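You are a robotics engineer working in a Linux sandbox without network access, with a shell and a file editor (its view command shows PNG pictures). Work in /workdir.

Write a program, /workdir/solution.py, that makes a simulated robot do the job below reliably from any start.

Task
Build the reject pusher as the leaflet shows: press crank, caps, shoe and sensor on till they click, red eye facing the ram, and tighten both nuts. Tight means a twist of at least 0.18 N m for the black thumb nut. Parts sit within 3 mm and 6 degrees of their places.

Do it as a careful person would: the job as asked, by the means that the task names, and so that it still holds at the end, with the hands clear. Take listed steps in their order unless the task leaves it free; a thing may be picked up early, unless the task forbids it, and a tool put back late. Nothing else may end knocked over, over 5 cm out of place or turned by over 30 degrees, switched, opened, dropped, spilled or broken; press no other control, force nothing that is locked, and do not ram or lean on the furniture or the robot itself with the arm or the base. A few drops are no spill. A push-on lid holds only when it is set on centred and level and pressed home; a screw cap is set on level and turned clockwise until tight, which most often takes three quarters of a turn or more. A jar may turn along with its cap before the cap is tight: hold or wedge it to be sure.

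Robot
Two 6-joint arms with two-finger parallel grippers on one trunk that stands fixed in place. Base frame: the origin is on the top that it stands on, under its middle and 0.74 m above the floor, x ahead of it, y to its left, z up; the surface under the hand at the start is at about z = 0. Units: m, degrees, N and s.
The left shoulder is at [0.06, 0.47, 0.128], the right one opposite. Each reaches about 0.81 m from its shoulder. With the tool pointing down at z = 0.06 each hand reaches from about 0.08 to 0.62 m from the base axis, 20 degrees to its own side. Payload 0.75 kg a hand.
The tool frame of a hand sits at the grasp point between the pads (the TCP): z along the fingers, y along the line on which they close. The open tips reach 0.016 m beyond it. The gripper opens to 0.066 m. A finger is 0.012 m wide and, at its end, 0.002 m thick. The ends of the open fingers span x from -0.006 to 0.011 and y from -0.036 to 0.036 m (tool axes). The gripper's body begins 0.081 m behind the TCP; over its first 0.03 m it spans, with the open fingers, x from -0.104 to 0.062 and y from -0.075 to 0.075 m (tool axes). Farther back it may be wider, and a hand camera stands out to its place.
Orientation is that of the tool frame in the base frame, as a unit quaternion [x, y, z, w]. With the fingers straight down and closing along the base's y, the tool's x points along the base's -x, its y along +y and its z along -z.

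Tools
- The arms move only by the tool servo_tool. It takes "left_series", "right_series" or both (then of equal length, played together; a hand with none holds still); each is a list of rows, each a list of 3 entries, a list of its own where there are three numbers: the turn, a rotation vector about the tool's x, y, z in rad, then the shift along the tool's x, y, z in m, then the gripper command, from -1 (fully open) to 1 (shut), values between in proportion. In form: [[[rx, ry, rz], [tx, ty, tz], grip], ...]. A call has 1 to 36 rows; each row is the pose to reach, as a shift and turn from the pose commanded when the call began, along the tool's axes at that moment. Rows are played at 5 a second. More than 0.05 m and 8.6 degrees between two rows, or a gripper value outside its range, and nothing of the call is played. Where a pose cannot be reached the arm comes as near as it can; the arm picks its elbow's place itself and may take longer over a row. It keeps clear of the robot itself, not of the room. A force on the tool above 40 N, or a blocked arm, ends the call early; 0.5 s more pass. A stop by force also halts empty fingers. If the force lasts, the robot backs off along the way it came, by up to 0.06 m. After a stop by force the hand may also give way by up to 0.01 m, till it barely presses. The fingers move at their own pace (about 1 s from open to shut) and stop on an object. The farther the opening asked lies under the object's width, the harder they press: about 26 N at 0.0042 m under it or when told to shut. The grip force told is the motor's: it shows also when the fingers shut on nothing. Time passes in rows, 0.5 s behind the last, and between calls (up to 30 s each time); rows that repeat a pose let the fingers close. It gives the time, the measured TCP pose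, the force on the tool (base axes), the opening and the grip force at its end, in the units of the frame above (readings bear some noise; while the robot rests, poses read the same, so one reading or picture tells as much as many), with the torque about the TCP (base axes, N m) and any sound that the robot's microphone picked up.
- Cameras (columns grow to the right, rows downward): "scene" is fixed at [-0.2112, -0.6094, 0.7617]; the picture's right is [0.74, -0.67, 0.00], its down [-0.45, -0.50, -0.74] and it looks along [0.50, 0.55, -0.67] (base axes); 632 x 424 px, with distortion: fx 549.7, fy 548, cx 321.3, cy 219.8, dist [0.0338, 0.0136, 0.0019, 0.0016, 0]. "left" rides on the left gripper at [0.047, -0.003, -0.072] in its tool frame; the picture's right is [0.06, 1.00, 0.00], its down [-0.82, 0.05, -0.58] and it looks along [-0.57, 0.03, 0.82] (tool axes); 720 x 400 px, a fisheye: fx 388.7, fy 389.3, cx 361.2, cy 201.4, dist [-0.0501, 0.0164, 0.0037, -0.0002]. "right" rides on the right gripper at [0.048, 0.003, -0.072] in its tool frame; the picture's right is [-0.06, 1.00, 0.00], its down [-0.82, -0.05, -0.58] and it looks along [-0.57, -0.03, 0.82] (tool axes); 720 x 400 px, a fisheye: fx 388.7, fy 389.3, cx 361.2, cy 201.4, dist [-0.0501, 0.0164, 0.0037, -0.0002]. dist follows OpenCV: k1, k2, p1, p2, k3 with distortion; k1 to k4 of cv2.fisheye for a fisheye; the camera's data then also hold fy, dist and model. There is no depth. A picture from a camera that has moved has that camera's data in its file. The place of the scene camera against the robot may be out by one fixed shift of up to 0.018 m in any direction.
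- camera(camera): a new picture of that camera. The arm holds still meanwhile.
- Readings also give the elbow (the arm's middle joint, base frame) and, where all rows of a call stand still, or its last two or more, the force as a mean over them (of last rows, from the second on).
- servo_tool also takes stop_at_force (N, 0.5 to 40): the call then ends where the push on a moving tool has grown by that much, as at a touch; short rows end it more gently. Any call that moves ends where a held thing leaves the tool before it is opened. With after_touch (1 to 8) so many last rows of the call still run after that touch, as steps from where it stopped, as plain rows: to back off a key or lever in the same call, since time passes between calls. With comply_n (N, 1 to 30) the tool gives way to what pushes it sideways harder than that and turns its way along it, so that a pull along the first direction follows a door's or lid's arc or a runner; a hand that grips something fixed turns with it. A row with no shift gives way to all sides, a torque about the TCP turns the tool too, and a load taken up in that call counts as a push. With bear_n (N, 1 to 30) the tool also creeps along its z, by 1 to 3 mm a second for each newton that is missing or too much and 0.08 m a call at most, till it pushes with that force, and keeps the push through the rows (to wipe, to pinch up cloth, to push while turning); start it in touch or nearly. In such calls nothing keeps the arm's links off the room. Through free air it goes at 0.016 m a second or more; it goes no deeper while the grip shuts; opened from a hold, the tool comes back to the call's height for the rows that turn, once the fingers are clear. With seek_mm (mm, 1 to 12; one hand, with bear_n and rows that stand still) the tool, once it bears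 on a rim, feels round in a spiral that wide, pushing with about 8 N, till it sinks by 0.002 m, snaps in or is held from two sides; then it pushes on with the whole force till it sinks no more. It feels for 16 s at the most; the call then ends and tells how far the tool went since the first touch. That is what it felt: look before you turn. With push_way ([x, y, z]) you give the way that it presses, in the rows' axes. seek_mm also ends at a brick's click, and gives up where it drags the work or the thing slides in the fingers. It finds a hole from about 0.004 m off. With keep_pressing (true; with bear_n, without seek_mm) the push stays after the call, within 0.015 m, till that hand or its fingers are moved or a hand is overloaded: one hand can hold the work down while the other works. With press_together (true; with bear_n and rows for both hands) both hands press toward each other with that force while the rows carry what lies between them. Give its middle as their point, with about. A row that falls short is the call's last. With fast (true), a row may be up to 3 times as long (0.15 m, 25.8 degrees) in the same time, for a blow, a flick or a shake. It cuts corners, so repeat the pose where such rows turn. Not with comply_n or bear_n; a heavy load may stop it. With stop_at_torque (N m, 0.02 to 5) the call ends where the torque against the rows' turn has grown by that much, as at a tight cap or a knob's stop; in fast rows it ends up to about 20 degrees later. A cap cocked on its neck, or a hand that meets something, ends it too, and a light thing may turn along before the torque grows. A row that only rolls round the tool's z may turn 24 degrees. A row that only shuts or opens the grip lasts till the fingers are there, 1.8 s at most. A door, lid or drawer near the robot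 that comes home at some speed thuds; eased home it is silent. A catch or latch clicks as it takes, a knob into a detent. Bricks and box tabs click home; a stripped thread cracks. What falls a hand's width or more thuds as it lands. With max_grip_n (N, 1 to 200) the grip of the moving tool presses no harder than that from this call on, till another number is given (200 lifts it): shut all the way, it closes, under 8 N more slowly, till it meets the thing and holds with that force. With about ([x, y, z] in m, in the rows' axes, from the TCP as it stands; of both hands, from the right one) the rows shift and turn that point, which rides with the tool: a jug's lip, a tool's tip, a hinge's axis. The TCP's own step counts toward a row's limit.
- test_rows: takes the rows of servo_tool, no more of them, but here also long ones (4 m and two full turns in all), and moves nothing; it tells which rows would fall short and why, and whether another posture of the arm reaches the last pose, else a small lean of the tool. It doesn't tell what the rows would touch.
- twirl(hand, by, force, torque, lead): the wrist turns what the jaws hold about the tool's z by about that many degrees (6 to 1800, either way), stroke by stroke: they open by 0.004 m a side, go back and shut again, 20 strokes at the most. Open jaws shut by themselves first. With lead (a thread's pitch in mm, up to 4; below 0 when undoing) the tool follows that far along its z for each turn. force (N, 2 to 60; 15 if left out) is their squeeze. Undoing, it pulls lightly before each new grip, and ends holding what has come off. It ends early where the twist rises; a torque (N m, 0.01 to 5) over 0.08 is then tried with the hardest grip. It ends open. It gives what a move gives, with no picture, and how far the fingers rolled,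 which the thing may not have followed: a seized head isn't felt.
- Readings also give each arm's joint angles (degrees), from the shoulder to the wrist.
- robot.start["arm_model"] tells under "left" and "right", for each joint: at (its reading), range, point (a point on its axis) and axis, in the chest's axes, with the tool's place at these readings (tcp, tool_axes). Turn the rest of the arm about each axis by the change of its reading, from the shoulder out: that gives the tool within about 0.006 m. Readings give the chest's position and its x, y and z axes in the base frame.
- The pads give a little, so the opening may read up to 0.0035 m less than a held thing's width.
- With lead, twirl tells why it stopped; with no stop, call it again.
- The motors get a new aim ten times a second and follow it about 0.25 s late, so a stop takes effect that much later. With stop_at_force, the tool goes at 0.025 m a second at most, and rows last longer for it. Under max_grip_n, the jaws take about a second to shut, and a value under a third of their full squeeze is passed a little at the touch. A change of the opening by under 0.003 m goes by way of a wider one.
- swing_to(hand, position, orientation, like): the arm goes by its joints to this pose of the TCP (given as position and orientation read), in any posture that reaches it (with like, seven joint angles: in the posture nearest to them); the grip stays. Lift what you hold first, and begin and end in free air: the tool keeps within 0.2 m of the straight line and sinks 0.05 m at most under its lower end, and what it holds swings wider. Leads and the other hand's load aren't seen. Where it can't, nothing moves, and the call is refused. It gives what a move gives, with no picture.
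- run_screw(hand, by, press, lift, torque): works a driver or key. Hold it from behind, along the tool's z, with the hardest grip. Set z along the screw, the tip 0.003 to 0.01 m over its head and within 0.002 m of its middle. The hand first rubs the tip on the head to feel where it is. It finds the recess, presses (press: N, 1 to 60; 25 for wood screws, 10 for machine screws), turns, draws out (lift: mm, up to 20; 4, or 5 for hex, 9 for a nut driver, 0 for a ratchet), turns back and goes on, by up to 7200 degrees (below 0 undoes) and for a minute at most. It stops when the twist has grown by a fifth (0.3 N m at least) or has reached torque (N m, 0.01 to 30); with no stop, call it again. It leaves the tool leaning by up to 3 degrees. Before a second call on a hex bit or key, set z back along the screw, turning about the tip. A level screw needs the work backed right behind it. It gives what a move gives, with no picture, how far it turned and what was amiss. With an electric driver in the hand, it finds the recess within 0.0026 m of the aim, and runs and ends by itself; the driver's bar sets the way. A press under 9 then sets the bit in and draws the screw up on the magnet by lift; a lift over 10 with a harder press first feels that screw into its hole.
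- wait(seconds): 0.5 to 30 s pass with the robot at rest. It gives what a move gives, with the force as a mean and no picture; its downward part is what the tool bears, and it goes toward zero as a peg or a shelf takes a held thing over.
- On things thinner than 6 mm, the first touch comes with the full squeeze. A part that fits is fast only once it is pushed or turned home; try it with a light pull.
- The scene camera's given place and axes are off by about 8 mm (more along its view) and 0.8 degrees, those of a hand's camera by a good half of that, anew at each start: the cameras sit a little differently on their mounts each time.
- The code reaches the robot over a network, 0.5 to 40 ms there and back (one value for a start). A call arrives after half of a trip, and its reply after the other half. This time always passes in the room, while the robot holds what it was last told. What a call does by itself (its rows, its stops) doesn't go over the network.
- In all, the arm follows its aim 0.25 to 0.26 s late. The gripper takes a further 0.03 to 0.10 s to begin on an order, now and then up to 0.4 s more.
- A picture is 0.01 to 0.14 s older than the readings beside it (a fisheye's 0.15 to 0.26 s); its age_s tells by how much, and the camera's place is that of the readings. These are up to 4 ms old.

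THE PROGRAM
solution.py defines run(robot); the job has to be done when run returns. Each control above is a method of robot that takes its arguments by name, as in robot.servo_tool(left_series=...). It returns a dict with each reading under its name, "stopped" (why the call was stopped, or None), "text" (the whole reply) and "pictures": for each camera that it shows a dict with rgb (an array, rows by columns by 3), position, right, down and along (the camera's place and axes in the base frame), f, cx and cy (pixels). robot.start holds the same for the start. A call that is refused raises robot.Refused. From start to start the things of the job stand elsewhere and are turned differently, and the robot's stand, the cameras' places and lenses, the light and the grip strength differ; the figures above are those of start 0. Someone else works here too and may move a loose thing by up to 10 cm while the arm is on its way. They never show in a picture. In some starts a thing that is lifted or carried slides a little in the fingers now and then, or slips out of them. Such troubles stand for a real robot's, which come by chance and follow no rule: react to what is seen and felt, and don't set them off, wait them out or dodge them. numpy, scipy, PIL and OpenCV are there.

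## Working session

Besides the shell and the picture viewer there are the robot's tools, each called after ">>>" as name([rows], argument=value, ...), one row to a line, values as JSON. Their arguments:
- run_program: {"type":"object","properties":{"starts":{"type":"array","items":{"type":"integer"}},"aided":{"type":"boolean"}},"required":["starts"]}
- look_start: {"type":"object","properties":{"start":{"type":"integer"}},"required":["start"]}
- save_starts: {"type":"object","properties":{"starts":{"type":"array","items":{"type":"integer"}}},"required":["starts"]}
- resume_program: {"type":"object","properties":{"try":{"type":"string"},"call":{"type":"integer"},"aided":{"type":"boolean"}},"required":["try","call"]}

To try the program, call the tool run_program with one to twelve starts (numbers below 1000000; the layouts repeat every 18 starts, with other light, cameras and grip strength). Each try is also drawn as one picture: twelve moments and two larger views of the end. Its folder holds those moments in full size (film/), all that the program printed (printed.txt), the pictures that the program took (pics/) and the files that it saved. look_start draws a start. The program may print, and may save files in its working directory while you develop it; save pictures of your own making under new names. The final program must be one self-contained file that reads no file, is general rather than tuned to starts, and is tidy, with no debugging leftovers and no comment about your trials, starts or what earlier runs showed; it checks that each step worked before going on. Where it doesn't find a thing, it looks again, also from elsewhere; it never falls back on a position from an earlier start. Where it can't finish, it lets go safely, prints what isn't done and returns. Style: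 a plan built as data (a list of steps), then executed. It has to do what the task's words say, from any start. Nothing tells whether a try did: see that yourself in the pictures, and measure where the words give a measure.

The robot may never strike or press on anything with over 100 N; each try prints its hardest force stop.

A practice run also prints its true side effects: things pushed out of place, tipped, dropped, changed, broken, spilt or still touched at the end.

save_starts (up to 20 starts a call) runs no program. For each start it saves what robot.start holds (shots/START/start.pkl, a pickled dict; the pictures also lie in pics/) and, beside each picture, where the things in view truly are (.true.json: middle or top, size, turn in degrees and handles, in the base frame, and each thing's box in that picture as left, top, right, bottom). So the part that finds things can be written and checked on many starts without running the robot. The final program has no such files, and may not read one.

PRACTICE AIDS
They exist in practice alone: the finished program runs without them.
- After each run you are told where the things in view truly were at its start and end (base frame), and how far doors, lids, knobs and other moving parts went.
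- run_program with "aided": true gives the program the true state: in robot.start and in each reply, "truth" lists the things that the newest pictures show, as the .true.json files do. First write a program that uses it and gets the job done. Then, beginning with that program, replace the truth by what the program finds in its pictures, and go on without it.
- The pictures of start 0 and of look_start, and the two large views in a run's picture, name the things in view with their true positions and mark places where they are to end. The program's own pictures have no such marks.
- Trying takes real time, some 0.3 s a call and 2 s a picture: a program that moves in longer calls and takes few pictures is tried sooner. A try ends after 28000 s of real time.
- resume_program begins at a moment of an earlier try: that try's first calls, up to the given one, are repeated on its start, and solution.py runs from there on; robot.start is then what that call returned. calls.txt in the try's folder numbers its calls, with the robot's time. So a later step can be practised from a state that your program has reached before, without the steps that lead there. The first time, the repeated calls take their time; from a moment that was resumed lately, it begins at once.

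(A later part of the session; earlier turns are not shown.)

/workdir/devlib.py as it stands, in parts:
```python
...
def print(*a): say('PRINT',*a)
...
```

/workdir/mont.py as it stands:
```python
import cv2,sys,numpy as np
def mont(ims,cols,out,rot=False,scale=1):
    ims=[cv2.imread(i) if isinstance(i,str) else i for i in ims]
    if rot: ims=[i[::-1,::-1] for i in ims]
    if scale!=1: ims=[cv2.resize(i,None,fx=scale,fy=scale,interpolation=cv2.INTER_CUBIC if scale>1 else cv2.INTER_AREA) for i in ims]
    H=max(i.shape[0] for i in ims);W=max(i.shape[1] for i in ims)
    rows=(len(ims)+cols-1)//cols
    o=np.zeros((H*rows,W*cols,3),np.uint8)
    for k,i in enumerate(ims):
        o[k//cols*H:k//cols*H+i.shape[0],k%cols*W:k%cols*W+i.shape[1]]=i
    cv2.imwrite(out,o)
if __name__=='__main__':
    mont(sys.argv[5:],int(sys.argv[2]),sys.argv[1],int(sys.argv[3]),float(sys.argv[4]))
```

View /workdir/v/a.png

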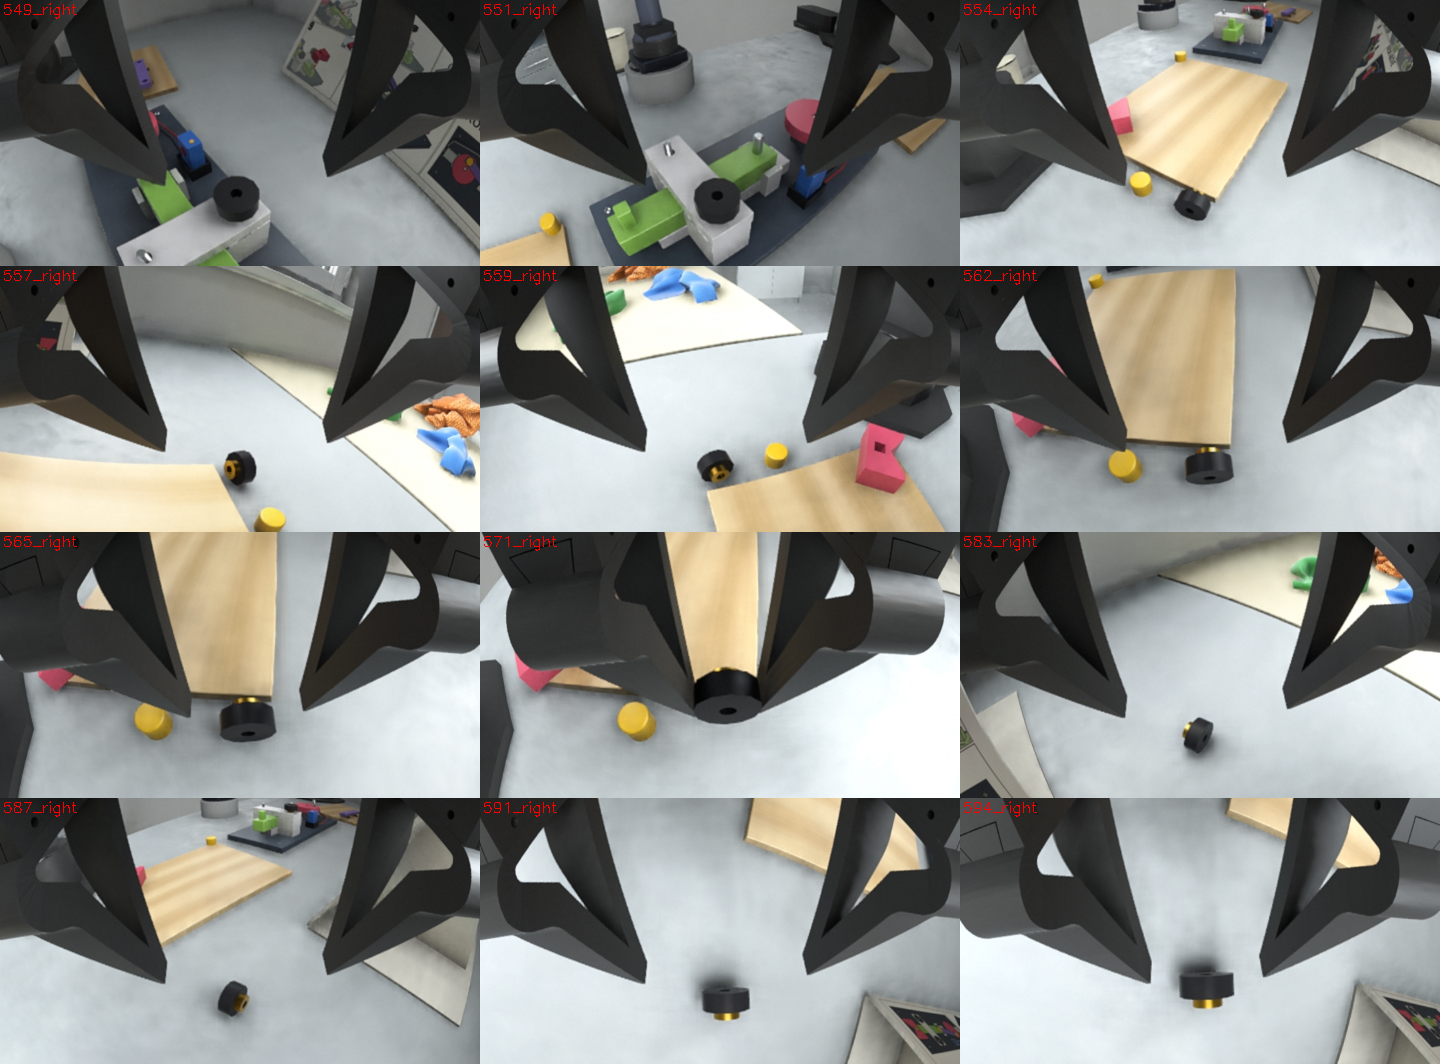

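```bash
cd /workdir && grep -n "not where it was seen\|it has moved\|did not get round\|slipped\|left the" solution.py; sed -n '/^def fetch/,/^def put_on/p' solution.py | head -120
```

```text
1570:            raise Lost('it is not where it was seen')
1596:            raise Lost('the base is not where it was seen')
1633:            raise Setback('it has moved')
1639:        raise Setback('the fingers did not get round it')
1827:            raise Setback('the fingers did not get round it')
def fetch(bench, part, tried):
    """Gets the part into a hand that can mount it, by way of a better spot where need be.

    Grips tried before are shunned, and those used now are added to them.
    """
    goal, shunned = (bench.base @ part.seat)[:3, 3], tuple(tried)
    items = [item for item in bench.loose if item.shape is part.shape]
    if not items:
        raise Lost('it was not found')
    item = min(items, key=lambda item: norm(item.at[:3, 3] - goal))
    for _ in range(6):
        bench.inspect(item)
        move = choose_move(bench, part, item, shunned)
        tried.append(move.grip)
        pick_up(bench, item, move)
        if move.seat is not None:
            return move
        set_down(bench, move)
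        item = bench.loose[-1]
    raise Setback('it could not be set upright within reach')


def over(bench, move, offset):
    """The tool's pose that holds the part at an offset from its seat."""
    return bench.base @ shift(offset) @ move.seat @ inverse(move.arm.load[1])


def line_up(bench, part, move):
    """Brings the held part to just over its pins or walls, till a new picture changes nothing."""
    arm, above = move.arm, (part.entry + 5 * MM) * Z
    for _ in range(4):
        goal, holes = over(bench, move, above), carry(arm.load[1], np.array(part.holes) * MM)
        arm.settle(goal, 0.6 * MM, holes)
        bench.sight(arm)
        if np.abs(carry(over(bench, move, above), holes) - carry(goal, holes))[:, :2].max() < 0.5 * MM:
            break


def put_on(bench, part, move):
```

```bash
cd /workdir && cat src/70_bench.py src/80_work.py
```

```text
# ---------------------------------------------------------------- knowing the bench

# Where the left hand looks round from (x, y), and its headings there; the right one mirrors it.
LOOKOUTS = {(0.34, 0.39): (-60, 15), (0.28, 0.20): (100, 60, 15, -30, -85, -140, -175, -210), (0.18, 0.15): (-195, -50)}


@dataclass(eq=False)
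class Loose:
    """Where a loose thing was last seen."""
    shape: Shape
    at: np.ndarray


class Bench:
    """The arms, and what they have seen of the things on the table."""

    def __init__(self, robot):
        self.arms = [Arm(robot, 'left'), Arm(robot, 'right')]
        self.stand = [(MAST, pose())] + [(ARM_FOOT, shift(arm.shoulder * [1, 1, 0])) for arm in self.arms]
        self.leaflet, self.boards, self.base = [], [], None
        self.loose, self.mistaken = [], []
        self.mounted = ()     # the names of the parts that sit in their places
        self.threaded = None  # the nut that is on its stud but not yet tight
        self.free_run = 0.0   # how far that nut may still be spun without care
        self.stale = True     # whether the table has to be looked over
        self.surveys = 0
        self.retries = 0      # of the step in hand

    @property
    def latched(self):
        """How many parts have clicked on and not popped loose again."""
        return sum(arm.clicks for arm in self.arms)

    def assembly(self, but=None):
        if self.base is None:
            return []
        parts = [part for part in (*map(PARTS.get, self.mounted), self.threaded) if part not in (None, but)]
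        return [(BASE, self.base), (MOTOR, self.base)] + [(part.shape, self.base @ part.seat) for part in parts]

    def things(self, but=None):
        return self.assembly(but) + [(item.shape, item.at) for item in self.loose if item is not but]

    def room(self, but=None, graze=0.0):
        boards = [(BOARD, board.at) for board in self.boards]
        return Room(self.stand + self.leaflet + boards + self.things(but), graze)

    def nearest_arm(self, point):
        return min(self.arms, key=lambda arm: norm(point - arm.shoulder))

    def park(self, arm):
        if norm(arm.tool[:3, 3] - arm.home[:3, 3]) > 0.06:
            arm.follow(way_through(arm, self.room(), arm.home))

    def go(self, arm, goal):
        """Takes a hand to a pose, with the other one out of its way."""
        self.park(self.arms[arm is self.arms[0]])
        arm.follow(way_through(arm, self.room(), goal))

    def shoot(self, arm, tool):
        """A picture from a pose, with its arm and that arm's joint readings."""
        self.go(arm, tool)
        view = arm.look()
        view.block(arm.carried)
        return arm, arm.joints, view

    def look_round(self):
        """Pictures of the whole table, from other places than the time before."""
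        height, aside = ((0.25, 0), (0.22, -20), (0.27, 15))[self.surveys % 3]
        self.surveys += 1
        return [self.shoot(arm, shift([x, y * arm.sign, height]) @ turn(Z * (yaw + aside) * arm.sign * DEG) @ DOWN)
                for arm in self.arms for (x, y), yaws in LOOKOUTS.items() for yaw in yaws]

    def look_at(self, arm, point, distance, count):
        return [self.shoot(arm, tool) for tool in viewpoints(arm, self.room(), point, distance, count, self.retries)]

    def calibrate(self, shots):
        """Finds the joint offsets and the base's pose with which all pictures of the base agree."""
        sights = []
        for arm, joints, view in shots:
            if share_shown(BASE, self.base, view) > 0.45 and (found := sight_base(BASE, self.base, view)).score > 0.42:
                spread = np.linalg.inv(found.firmness / 9 + leeway(9, 50)) + np.linalg.inv(leeway(0.15, 0.5))
                weights = np.linalg.cholesky(np.linalg.inv(spread)).T
                sights.append((arm, joints, arm.mount @ inverse(view.place) @ found.at, weights))
        if any(sum(sight[0] is arm for sight in sights) < 2 for arm in self.arms):
            raise Setback('the base was seen too seldom')

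        def unpack(values):
            return dict(zip(self.arms, values[3:].reshape(2, 6))), self.base @ twist([0, 0, *values[:3], 0])

        def misses(values):
            offsets, base = unpack(values)
            return np.concatenate([values[3:] / (3 * DEG)] + [
                weights @ untwist(inverse(base) @ arm.forward(joints + offsets[arm]) @ seen)
                for arm, joints, seen, weights in sights])

        start = np.r_[0, 0, 0, self.arms[0].offsets, self.arms[1].offsets]
        offsets, self.base = unpack(least_squares(misses, start, loss='soft_l1', x_scale=0.03, ftol=1e-5).x)
        for arm, joints, view in shots:
            arm.offsets = offsets[arm]
            view.place = arm.forward(joints + arm.offsets) @ arm.mount

    def search(self, shape, views, count):
        """The likeliest poses of so many things of a shape: on the table, or else on the base."""
        over_base = self.base[:2, 3] + [[-0.16], [0.16]]
        found, chosen = [], []
        for area, floor in ((TABLE, 0.004), (over_base, 0.02), (over_base, 0.05)):
            places = sightings(shape, views, 16 if area is TABLE else 4, area=area, floor=floor)
            for rests, spot in (*product(([Z], shape.rests), places[:count + 3]), *product([[Z]], places[count + 3:])):
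                result = identify(shape, spot[:3, 3], views, 12, self.things(), heading(spot[:3, 0]), rests)
                middle = carry(result.at, shape.middle)
                result.score *= 0.6 ** sum(item.shape is shape and norm(carry(item.at, shape.middle) - middle) < 0.02
                                           for item in self.mistaken)
                found.append((result.score, middle, result.at))
                chosen = []
                for score, middle, at in sorted(found, key=lambda item: -item[0]):
                    if score > 0.15 and all(norm(middle - other) > 1.3 * shape.radius for _, other, _ in chosen):
                        chosen.append((score, middle, at))
                weakest = chosen[count - 1][0] if len(chosen) >= count else 0
                if weakest > 0.62:
                    break
            if weakest > 0.5:
                break
        return [at for _, _, at in chosen[:count]]

    def take_stock(self, views):
        """Finds the boards and the parts that still lie loose."""
        for view in views:
            view.block(self.stand + self.leaflet + self.assembly()[2:])
        self.loose = []
        self.boards = [Loose(BOARD, at) for at in find_boards(views)]
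        wanted = Counter(part.shape for part in PARTS.values())
        wanted -= Counter(shape for shape, _ in self.assembly() + self.arms[0].carried + self.arms[1].carried)
        for shape, count in wanted.items():
            self.loose += [Loose(shape, at) for at in self.search(shape, views, count)]

    def survey(self, calibrate=False):
        shots = self.look_round()
        self.base = find_base(built(self.mounted), [view for *_, view in shots])
        if calibrate:
            self.calibrate(shots)
        self.leaflet = [find_leaflet([view for *_, view in shots])]
        for arm in self.arms[::-1]:
            shots += self.look_at(arm, carry(self.base, 0.035 * Z), 0.2, 4)
        if calibrate:
            self.calibrate(shots)
        self.take_stock([view for *_, view in shots])
        self.stale = False

    def inspect(self, item):
        """Looks at a loose part from near by, to learn just how it and its neighbours lie."""
        shape = item.shape
        middle = carry(item.at, shape.middle)
        foot = np.r_[middle[:2], max(carry(item.at, shape.points)[:, 2].min(), 0)]
        arm = self.nearest_arm(middle)
        views = [view for *_, view in self.look_at(arm, middle, 0.135 + 0.6 * shape.radius, 3)]
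        near = [(other, at) for other, at in self.things(item) if norm(at[:3, 3] - middle) < other.radius + 0.12]
        found = identify(shape, foot, views, 30, near, heading(item.at[:3, 0]))
        if found.score < 0.4:
            self.mistaken.append(item)
            raise Lost('it is not where it was seen')
        item.at = found.at
        for other in self.loose + self.boards:
            if other is not item and norm(other.at[:3, 3] - middle) < other.shape.radius + 0.08:
                found = fit(other.shape, other.at, views, leeway(1, 3), 16, [(shape, item.at)])
                if found.score > 0.5 and found.count > 50:
                    other.at = found.at

    def sight_load(self, arm):
        """Takes a picture, and mends the pose of what the hand holds."""
        view = arm.look()
        for shape, at in arm.carried:
            slid = leeway([0.5, 2.5, 0.5], [1.2, 0.5, 1.2], arm.load[1])
            tipped = [arm.tool @ turned(arm.load[1], Y * angle * DEG, PAD) for angle in (-8, -4, 4, 8)]
            found = refit(shape, at, view, leeway(0.25, 0.5), 24, if_moved=slid, guesses=tipped)
            if found.score < 0.2:
                raise Setback('it cannot be made out in the hand')
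            if shape is CRANK:  # it may also have spun, which only its pin shows
                found = max(fit(shape, found.at @ turn(Z * angle * DEG), [view], leeway([0.02, 0.02, 5], 0.02), 4)
                            for angle in range(-12, 13, 4))
            arm.load = shape, inverse(arm.tool) @ found.at
        return view

    def mend_base(self, view, in_the_way):
        found = refit(built(self.mounted), self.base, view, leeway(0.3, 3), 45, in_the_way + [(MOTOR, self.base)])
        if found.score < 0.36:
            raise Lost('the base is not where it was seen')
        self.base = found.at

    def sight(self, arm):
        """Takes a picture, and mends the poses of the load and the base."""
        view = self.sight_load(arm)
        self.mend_base(view, arm.carried)

    def measure(self, arm, part):
        """Looks from two sides at a part on or just over its seat. Gives its fit in the base's frame."""
        point = carry(self.base @ part.seat, part.shape.middle)
        views = [view for *_, view in self.look_at(arm, point, 0.14 + 0.6 * part.shape.radius, 2)]
        for view in views:
            self.mend_base(view, [(part.shape, self.base @ part.seat)])
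            view.place = inverse(self.base) @ view.place
        guesses = [shift(Z * height) @ part.seat @ turn(Z * yaw * DEG)
                   for height in np.arange(0, part.entry, 4 * MM) for yaw in {0, 180} - set(part.twins[1:])]
        return max((fit(part.shape, at, views, leeway(1, 3), 12, [(built(self.mounted), pose())]) for at in guesses),
                   key=lambda found: found.score * (1 if part.twins[1:] else 1 + marked(part.shape, found.at, views)))


# ---------------------------------------------------------------- handling parts

PECKS = [0 * Z] + [carry(turn(Z * angle * DEG), radius * MM * X)
                   for radius, angles in ((0, (0,)), (1.2, (0, 180, 90, 270)), (2.2, (45, 225, 135, 315)))
                   for angle in angles]
FREE_RUN = 5.4 * 360 * DEG  # a nut spins freely for somewhat more than this
TIGHT = 0.24                # N m beyond friction; more than is asked, as the readings are rough
TWIST_RATE = 0.018 / DEG    # N m per radian by which the twist of a seated nut may grow


def pick_up(bench, item, move):
    arm, grip, shape, at = move.arm, move.grip, item.shape, item.at
    bench.go(arm, at @ drawn_back(shape, grip, 0.025))
    for span in (36, 14):
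        found = refit(shape, at, arm.look(), leeway([0.05, 0.05, 1], [3, 3, 0.15], at), span, bench.things(item))
        if found.score < 0.25 or norm(found.at[:3, 3] - item.at[:3, 3]) > 0.015:
            raise Setback('it has moved')
        at = found.at
        if abs(arm.gap - move.opening) > 1.5 * MM:
            arm.set_fingers(move.opening)
        arm.settle(at @ drawn_back(shape, grip, 6 * MM), 1.2 * MM)
    if not arm.settle(at @ grip.at, 0.7 * MM):
        raise Setback('the fingers did not get round it')
    held = inverse(arm.tool) @ at
    arm.set_fingers(0)
    if not -4.5 * MM < arm.gap - grip.width < 2.5 * MM:
        raise Setback('the fingers missed it')
    pinched = held @ grip.at @ shift(PAD)
    arm.load = shape, shift(-Y * pinched[1, 3]) @ turned(held, swing(pinched[:3, 1], Y), pinched[:3, 3])
    bench.loose.remove(item)
    arm.glide(shift(0.024 * Z) @ arm.tool)
    bench.sight_load(arm)


def let_go(bench, arm, by=8 * MM):
    """Opens the fingers by that much, or more where there is room, draws them back, and opens them fully."""
    (shape, held), room = arm.load, bench.room()
    while by < 15 * MM and room.fits(arm.tool, min(arm.gap + by + 4 * MM, OPEN), 3 * MM):
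        by += 4 * MM
    points = carry(held, shape.points)
    arm.set_fingers(arm.gap + by)
    arm.load = None
    arm.glide(arm.tool @ shift(Z * (points[:, 2].min(where=np.abs(points[:, 0]) < 0.022, initial=0) - 0.05)))
    arm.set_fingers(OPEN)


def set_down(bench, move):
    arm, (shape, held) = move.arm, move.arm.load
    tool = move.target @ inverse(held)
    bench.go(arm, shift(0.022 * Z) @ tool)
    arm.settle(shift(6 * MM * Z) @ tool, 2 * MM)
    arm.lower(shift(-4 * MM * Z) @ tool)
    bench.loose.append(Loose(shape, move.rest))
    let_go(bench, arm, 0.02)


def choose_move(bench, part, item, shunned):
    """The move that takes a loose part to its seat, or else to a spot where it is easier to take."""
    def leads_on(grip):
        return way_to_seat([(0, Move(taker, grip, OPEN))], room, part, bench.base, taker)

    taker = bench.nearest_arm((bench.base @ part.seat)[:3, 3])
    for graze in (0, 2 * MM):
        room = bench.room(item, graze)
        takes = ways_to_take(bench.arms, room, part, item.at, shunned)
        move = way_to_seat(takes, room, part, bench.base, taker)
        for up in part.stands:
            move = move or way_to_spot(takes, room, part, up, taker, item.at[:3, 3], leads_on)
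        if move:
            return move
        for arm in bench.arms:  # the robot judges a pose by the straight way to it, which is freest from home
            bench.park(arm)
    raise Lost('no hand can get at it')


def fetch(bench, part, tried):
    """Gets the part into a hand that can mount it, by way of a better spot where need be.

    Grips tried before are shunned, and those used now are added to them.
    """
    goal, shunned = (bench.base @ part.seat)[:3, 3], tuple(tried)
    items = [item for item in bench.loose if item.shape is part.shape]
    if not items:
        raise Lost('it was not found')
    item = min(items, key=lambda item: norm(item.at[:3, 3] - goal))
    for _ in range(6):
        bench.inspect(item)
        move = choose_move(bench, part, item, shunned)
        tried.append(move.grip)
        pick_up(bench, item, move)
        if move.seat is not None:
            return move
        set_down(bench, move)
        item = bench.loose[-1]
    raise Setback('it could not be set upright within reach')


def over(bench, move, offset):
    """The tool's pose that holds the part at an offset from its seat."""
    return bench.base @ shift(offset) @ move.seat @ inverse(move.arm.load[1])


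def line_up(bench, part, move):
    """Brings the held part to just over its pins or walls, till a new picture changes nothing."""
    arm, above = move.arm, (part.entry + 5 * MM) * Z
    for _ in range(4):
        goal, holes = over(bench, move, above), carry(arm.load[1], np.array(part.holes) * MM)
        arm.settle(goal, 0.6 * MM, holes)
        bench.sight(arm)
        if np.abs(carry(over(bench, move, above), holes) - carry(goal, holes))[:, :2].max() < 0.5 * MM:
            break


def put_on(bench, part, move):
    """Lines the held part up over its seat by sight and lowers it, feeling for the way in.

    A nut goes on so short a way that, in doubt, the height of its stud is felt too.
    Where the stud rises with the nut, the thread has caught already.
    """
    arm, pecks, stud_top = move.arm, list(PECKS), 0
    if part.turns:
        pecks.insert(1, 4.5 * MM * (move.seat @ move.grip.at)[:3, 1])
    bench.go(arm, over(bench, move, max(CRUISE - part.seat[2, 3], part.entry + 0.02) * Z))
    bench.sight(arm)
    line_up(bench, part, move)
    standing = bench.base
    for aside in pecks:
        arm.settle(over(bench, move, aside + (part.entry + 3 * MM) * Z), 0.5 * MM,
                   carry(arm.load[1], np.array(part.holes) * MM))
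        arm.lower(over(bench, move, aside - 2 * MM * Z))
        height, rim = arm.tool[2, 3], over(bench, move, part.entry * Z)[2, 3]
        stud_top = max(stud_top, height, rim)
        if arm.clicked or height < (stud_top - 2 * MM if part.turns else rim - 0.45 * part.entry):
            return
        arm.glide(shift(4 * MM * Z) @ arm.tool, free=False)
        line_up(bench, part, move)
        if part.turns and (bench.base @ part.seat - standing @ part.seat)[2, 3] > 2 * MM:
            bench.base = standing
            arm.lower(over(bench, move, 0 * Z))
            return
    raise Setback('it would not go on')


def pinch_in_place(bench, part, press=False):
    """Closes the fingers on a part at its seat, unless that is covered, and presses on it if asked. Gives the arm."""
    arm = bench.nearest_arm(bench.base[:3, 3])
    takes = ways_to_take([arm], bench.room(PARTS[part.name]), part, bench.base @ part.seat)
    for move in [move for _, move in takes if not (press and move.grip.spare)][:1]:
        tools = [part.seat @ at for at in (drawn_back(part.shape, move.grip, 0.02), move.grip.at)]
        bench.go(arm, bench.base @ tools[0])
        arm.set_fingers(move.opening)
        for within in (1 * MM, 0.4 * MM):
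            bench.mend_base(arm.look(), [(part.shape, bench.base @ part.seat)] * (part.name not in bench.mounted))
            arm.settle(bench.base @ tools[1], within)
        arm.clicked = False
        arm.set_fingers(0)
        pinched = abs(arm.gap - move.grip.width) < 4 * MM
        if press and pinched and not arm.clicked:
            arm.press()
        arm.set_fingers(move.opening)
        arm.glide(bench.base @ tools[0])
        arm.set_fingers(OPEN)
        if not pinched:
            raise Setback(f'the fingers missed the {part.name}')
    return arm


def centre_ram(bench):
    """Shifts the ram along its slide by closing the fingers where its pin belongs."""
    return pinch_in_place(bench, RAM_PIN)


def confirm(bench, part, arm):
    """Makes sure by sight that a part sits on its seat."""
    found = bench.measure(arm, part)
    if found.score < 0.33:
        raise Lost('it does not show in its place')
    miss = untwist(inverse(part.seat) @ found.at)
    if max(norm(miss[3:5]), miss[5]) > 3 * MM or norm(miss[:2 if len(part.twins) > 2 else 3]) > 5 * DEG:
        if part is not bench.threaded:
            bench.loose.append(Loose(part.shape, bench.base @ found.at))
        raise Setback('it does not sit right')


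def roll_range(bench, arm, opening):
    """Between which angles the last joint can turn the hand where it is."""
    room, joints = Room(bench.stand + bench.leaflet), arm.joints + arm.offsets
    barred = [angle for angle in np.arange(-165, 166, 5) * DEG
              if not room.fits(arm.forward(np.r_[joints[:5], angle]), opening, 6 * MM)]
    return (max([angle for angle in barred if angle < joints[5]], default=-165 * DEG) + 5 * DEG,
            min([angle for angle in barred if angle >= joints[5]], default=165 * DEG) - 5 * DEG)


def screw_down(bench, part, arm):
    """Turns a nut on its stud stroke by stroke: fast through its free run, then step by step till it is tight."""
    def hold(angle, lift=0.0):
        upright = bench.base @ part.seat @ shift((22.5 * MM + lift) * Z) @ DOWN
        return arm.forward(np.r_[arm.solve(upright)[:5], angle])

    opening, twists = 36 * MM, [0.06] * 3
    arm.release(opening)
    if not arm.load:
        bench.go(arm, max((hold(angle * DEG, 0.03) for angle in range(-150, 151, 50)),
                          key=lambda tool: bench.room().gap(PALM, tool)))
    arm.load = None
    first, last = roll_range(bench, arm, opening)
    for _ in range(int(12 * 360 * DEG / max(last - first, 90 * DEG))):
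        arm.roll(first - arm.command[5])
        bench.mend_base(arm.look(), bench.assembly()[-1:])
        if not arm.settle(hold(first), 0.8 * MM, [0 * Z]):
            raise Setback('the fingers did not get round it')
        arm.set_fingers(0)
        if arm.gap < 20 * MM:
            bench.threaded = None
            raise Lost('it fell off its stud')
        if spin := min(bench.free_run, last - first):
            bench.free_run -= spin
            arm.push(3)
            arm.roll(spin, stop_at_torque=0.25)
        while not bench.free_run and arm.command[5] < last - 10 * DEG and arm.gap > 22 * MM:
            enough = TIGHT + min(np.median(twists), 0.09)
            arm.roll(np.clip((enough - twists[-1]) / TWIST_RATE, 4 * DEG, 13 * DEG))
            twists.append(arm.reading('torque')[2])
            if np.mean(sorted(twists)[-3:]) > enough:
                arm.release(opening)
                arm.glide(shift(0.03 * Z) @ arm.tool)
                arm.set_fingers(OPEN)
                return
        arm.release(opening)
    raise Setback('it did not get tight')


def free_hands(bench):
    """Draws the hands back to their homes after a setback."""
    for arm in sorted(bench.arms, key=lambda arm: arm.tool[2, 3]):
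        if arm.load:
            arm.set_fingers(0)
            if arm.gap < 4 * MM:
                arm.load, bench.stale = None, True
        elif arm.grip == 1:
            arm.release(arm.gap + 0.01)
        if arm.tool[2, 3] < 0.12:
            arm.glide(shift(0.03 * Z) @ arm.tool if arm.load else arm.tool @ shift(-0.03 * Z), free=False)
        if arm.in_doubt:
            arm.reset(arm.forward(arm.nearest(arm.tool)))
        bench.park(arm)
        arm.reset(arm.home)
        if not arm.load:
            arm.set_fingers(OPEN)


def unload(bench):
    """Sets down what the hands still hold."""
    for arm in [arm for arm in bench.arms if arm.load]:
        shape, held = arm.load
        part = next(part for part in PARTS.values() if part.shape is shape)
        takes = [(0, Move(arm, Grip(inverse(held) @ shift(-3 * MM * Z), arm.gap, True, 0), OPEN))]
        moves = (way_to_spot(takes, bench.room(), part, up, arm, arm.tool[:3, 3]) for up in part.stands)
        if not (move := next(filter(None, moves), None)):
            raise Lost('there is no spot to set it down')
        set_down(bench, move)
```

```bash
cd /workdir && python3 - <<'E'
import glob,re,cv2
from mont import mont
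ims=[]
for s in (192,131,98,104,105,160,103):
    fs=sorted(glob.glob(f'runs/053_start{s}/pics/*.png'),key=lambda f:int(f.split('/')[-1].split('_')[0]))[3:]
    st=''.join(f.split('_')[-1][0] for f in fs)
    hits=[m.start() for m in re.finditer('l{12}r{14,16}l{3}',st)]
    cams=[l.split()[1] for l in open(f'runs/053_start{s}/calls.txt') if 'camera' in l]
    print(s,[(h,cams[h]) for h in hits])
    for h in hits[1:2]:
        for f in fs[h-7:h]:
            im=cv2.resize(cv2.imread(f)[::-1,::-1],(240,133)); cv2.putText(im,f'{s} '+f.split('/')[-1][:-4],(2,12),0,.4,(0,0,255),1); ims.append(im)
mont(ims,7,'v/a.png')
E
```

```text
192 [(8, '15.1'), (60, '346.0'), (91, '632.9')]
131 [(8, '14.6'), (79, '509.3')]
98 [(8, '14.3'), (57, '332.2')]
104 [(8, '15.1'), (146, '1173.8')]
105 [(8, '14.7'), (161, '1299.4')]
160 [(8, '15.1'), (88, '655.7')]
103 [(8, '14.8'), (114, '891.2')]
```

View /workdir/v/a.png

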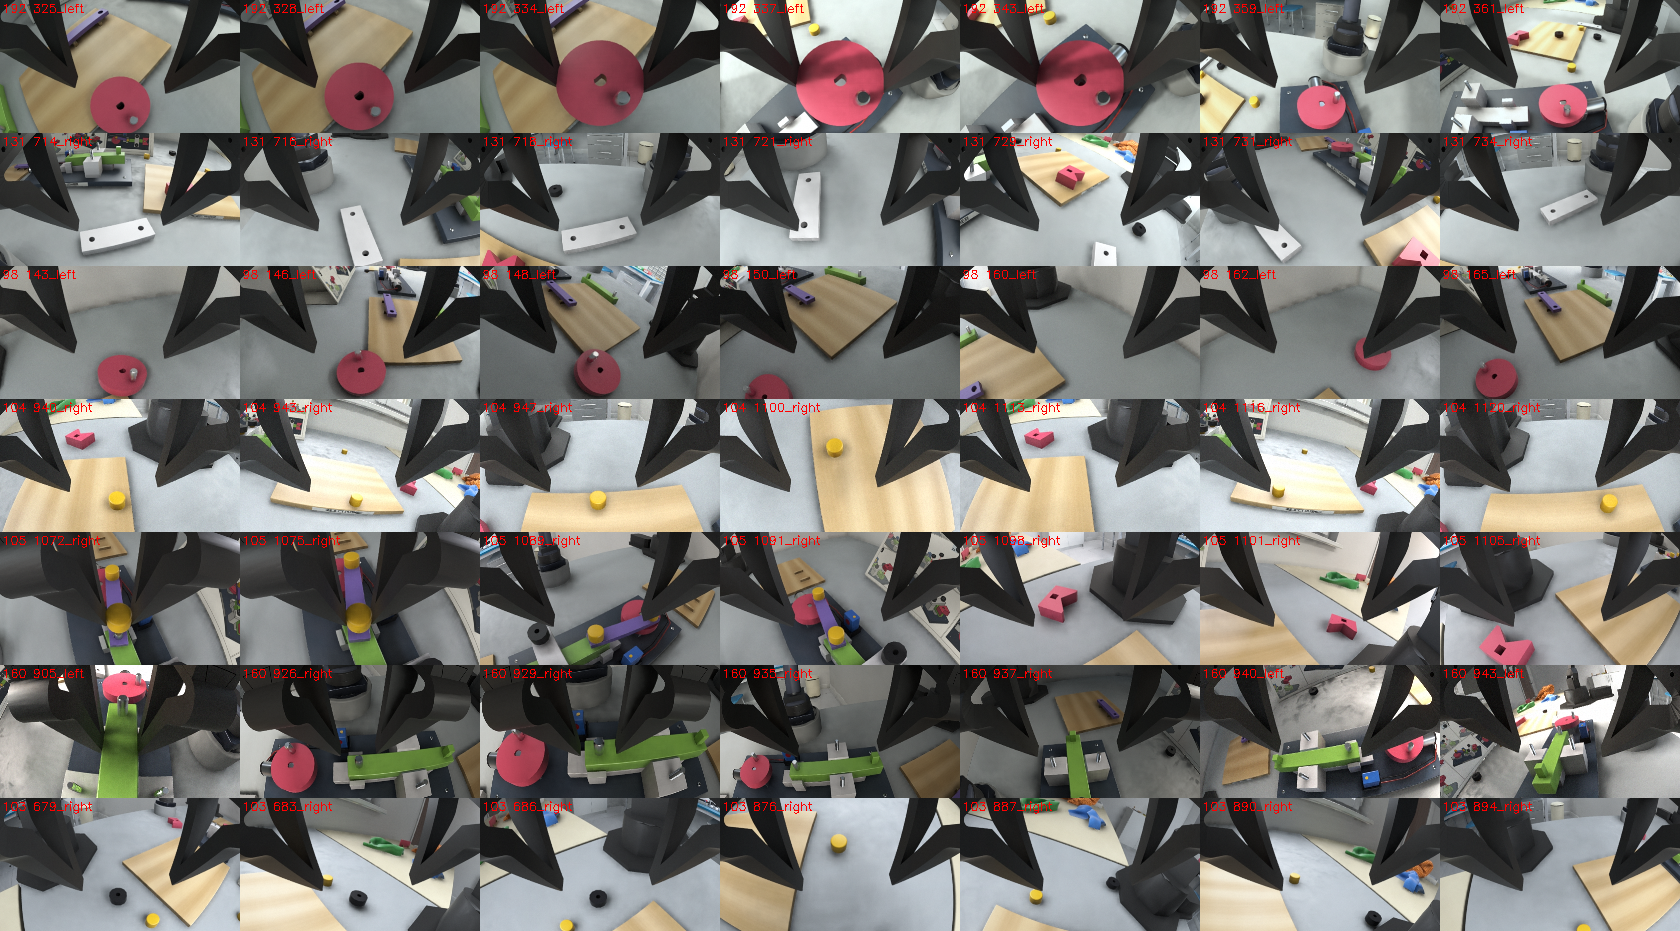

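```bash
cd /workdir && python3 - <<'E'
import glob,re,cv2
from mont import mont
ims=[]
for s,idx in ((192,[22,23,88,89,90,105,106,107]),(160,[24,25,26,85,86,87,105,106])):
    fs=sorted(glob.glob(f'runs/053_start{s}/pics/*.png'),key=lambda f:int(f.split('/')[-1].split('_')[0]))[3:]
    for i in idx:
        f=fs[i]
        im=cv2.resize(cv2.imread(f)[::-1,::-1],(400,222)); cv2.putText(im,f'{s} '+f.split('/')[-1][:-4],(2,12),0,.45,(0,0,255),1); ims.append(im)
mont(ims,4,'v/a.png')
E
```

```text
(no output)
```

View /workdir/v/a.png

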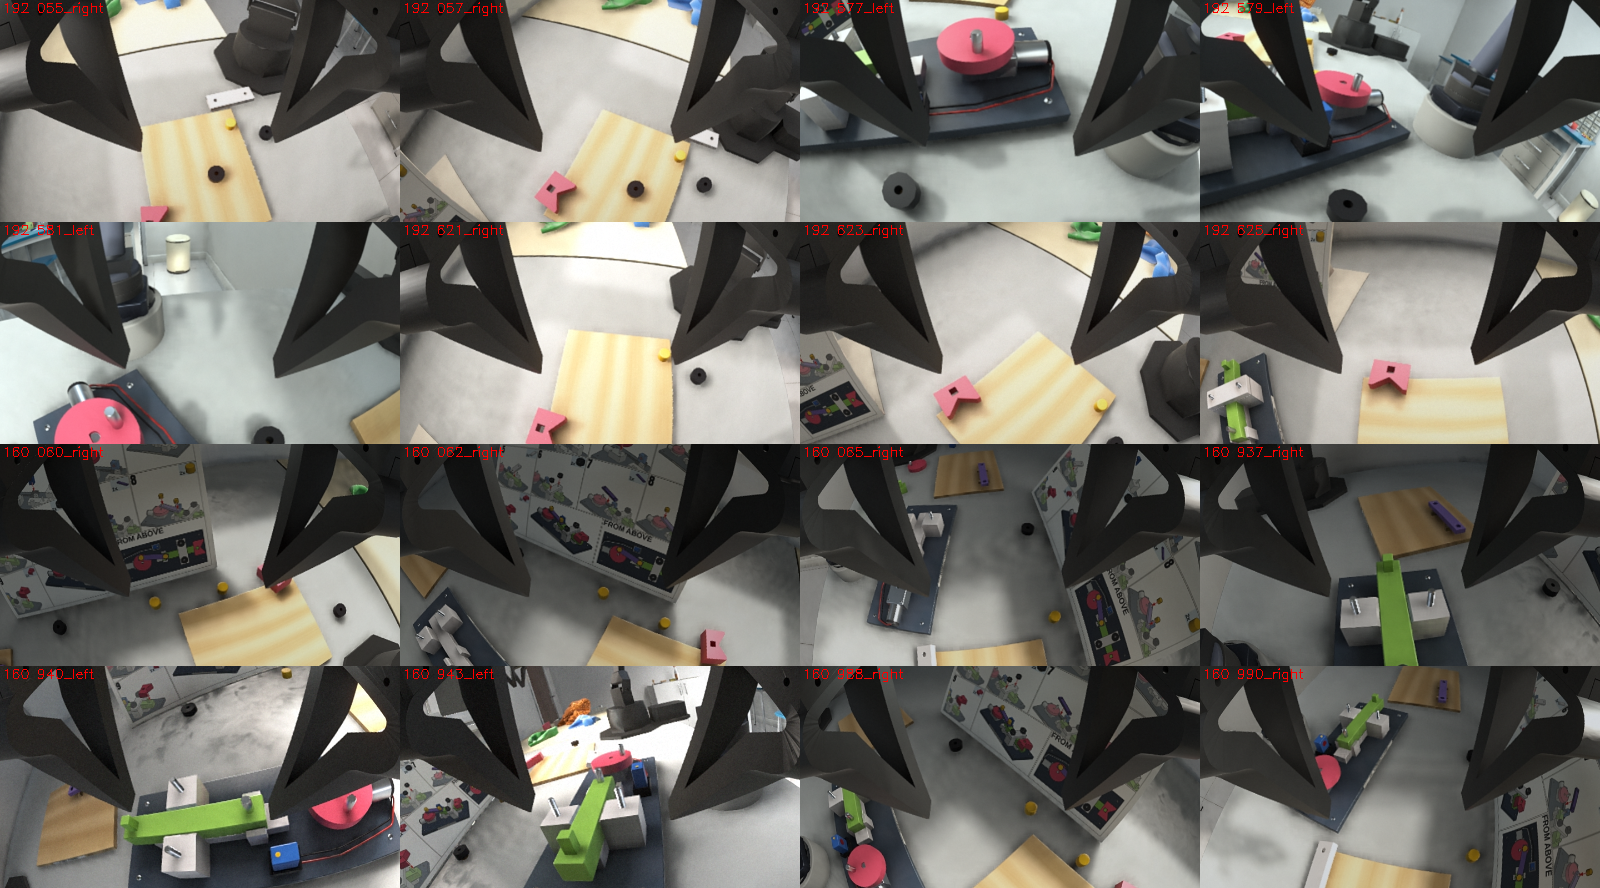

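```bash
cd /workdir && python3 - <<'E'
import glob,re,cv2
from mont import mont
ims=[]
fs=sorted(glob.glob(f'runs/053_start192/pics/*.png'),key=lambda f:int(f.split('/')[-1].split('_')[0]))[3:]
for f in fs[82:91]:
    im=cv2.resize(cv2.imread(f)[::-1,::-1],(400,222)); cv2.putText(im,f.split('/')[-1][:-4],(2,12),0,.45,(0,0,255),1); ims.append(im)
mont(ims,3,'v/a.png')
E
awk '$2>595 && $2<640' runs/053_start192/calls.txt | grep -v test_rows | awk '{print $1":"$2":"$4}' | tr '\n' ' '; ls runs/053_start192/film; sed -n '/def take(/,/def /p;/def note/,/^    def /p' src/50_arm.py | head -40; grep -n "stopped\|thud" src/50_arm.py
```

```text
536:596.9:servo_tool 537:596.9:camera 538:600.7:servo_tool 539:600.8:camera 540:605.1:servo_tool 541:605.2:camera 542:615.1:servo_tool 543:622.9:servo_tool 544:625.2:servo_tool 545:626.0:swing_to 546:626.9:servo_tool 547:627.7:swing_to 548:628.6:servo_tool 549:632.8:servo_tool 550:632.9:camera 551:636.9:servo_tool 552:636.9:camera 00_0s.png
01_38s.png
02_78s.png
03_186s.png
04_268s.png
05_384s.png
06_531s.png
07_732s.png
08_970s.png
09_1203s.png
10_1416s.png
11_1614s.png
    def note(self, reply):
        self.reply = reply
        for sound in re.findall('snap|click|pop', reply['text'].partition('heard:')[2]):
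            self.clicked = sound != 'pop'
            self.clicks += 1 if self.clicked else -1
        self.joints = self.solve(pose(Rotation.from_quat(self.reading('orientation')).as_matrix(),
                                      self.reading('position')))
        return reply

    def reading(self, name):
152:        self.command = self.joints if reply['stopped'] else command
155:        if reply['stopped'] or short and not np.allclose(rows, 0, atol=1e-6):
156:            raise Setback(reply['stopped'] or f'the {self.side} arm fell short')
```

View /workdir/v/a.png

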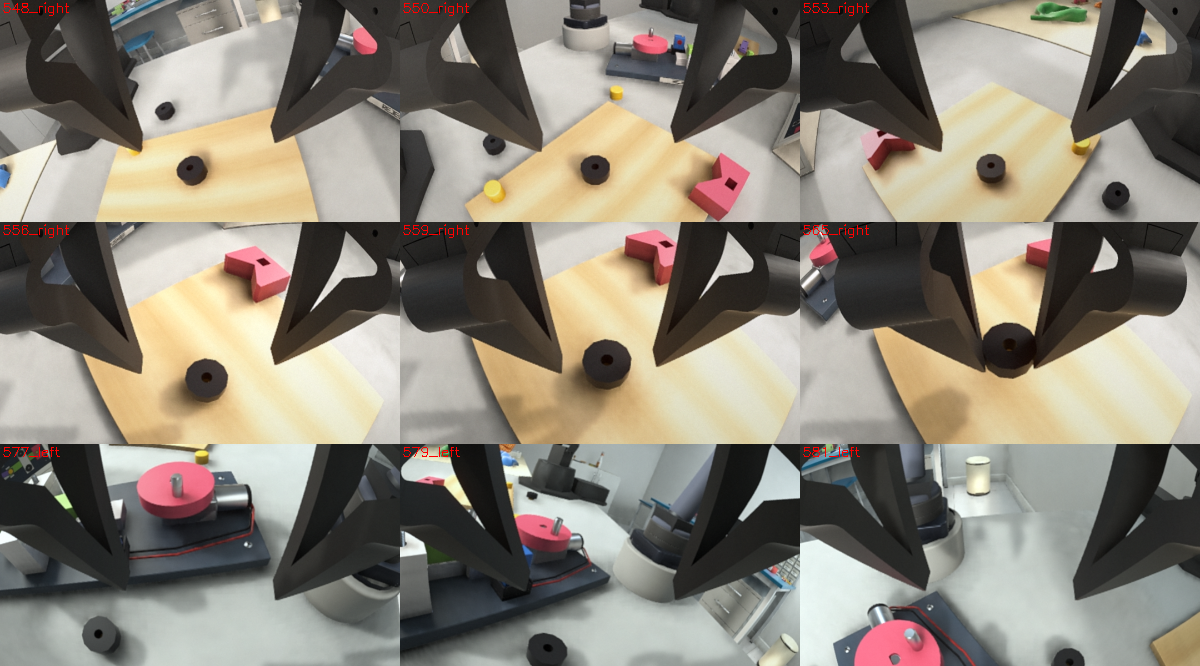

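```bash
cd /workdir && md5sum solution.py runs/053_start*/solution.py | awk '{print $1}' | sort | uniq -c; grep -nE "open\(|pickle|imwrite|imread|truth|np\.load|np\.save" solution.py; grep -E "^(import|from) " solution.py; python3 -m py_compile solution.py && echo compiled
```

```text
     11 156c947591fc4304fd89d4a45af64442
import re
from collections import Counter
from dataclasses import dataclass, field, replace
from functools import cache, cached_property, lru_cache
from itertools import combinations, pairwise, product
import cv2
import numpy as np
from numpy.linalg import norm
from scipy.linalg import block_diag
from scipy.optimize import least_squares
from scipy.spatial.transform import Rotation
compiled
```

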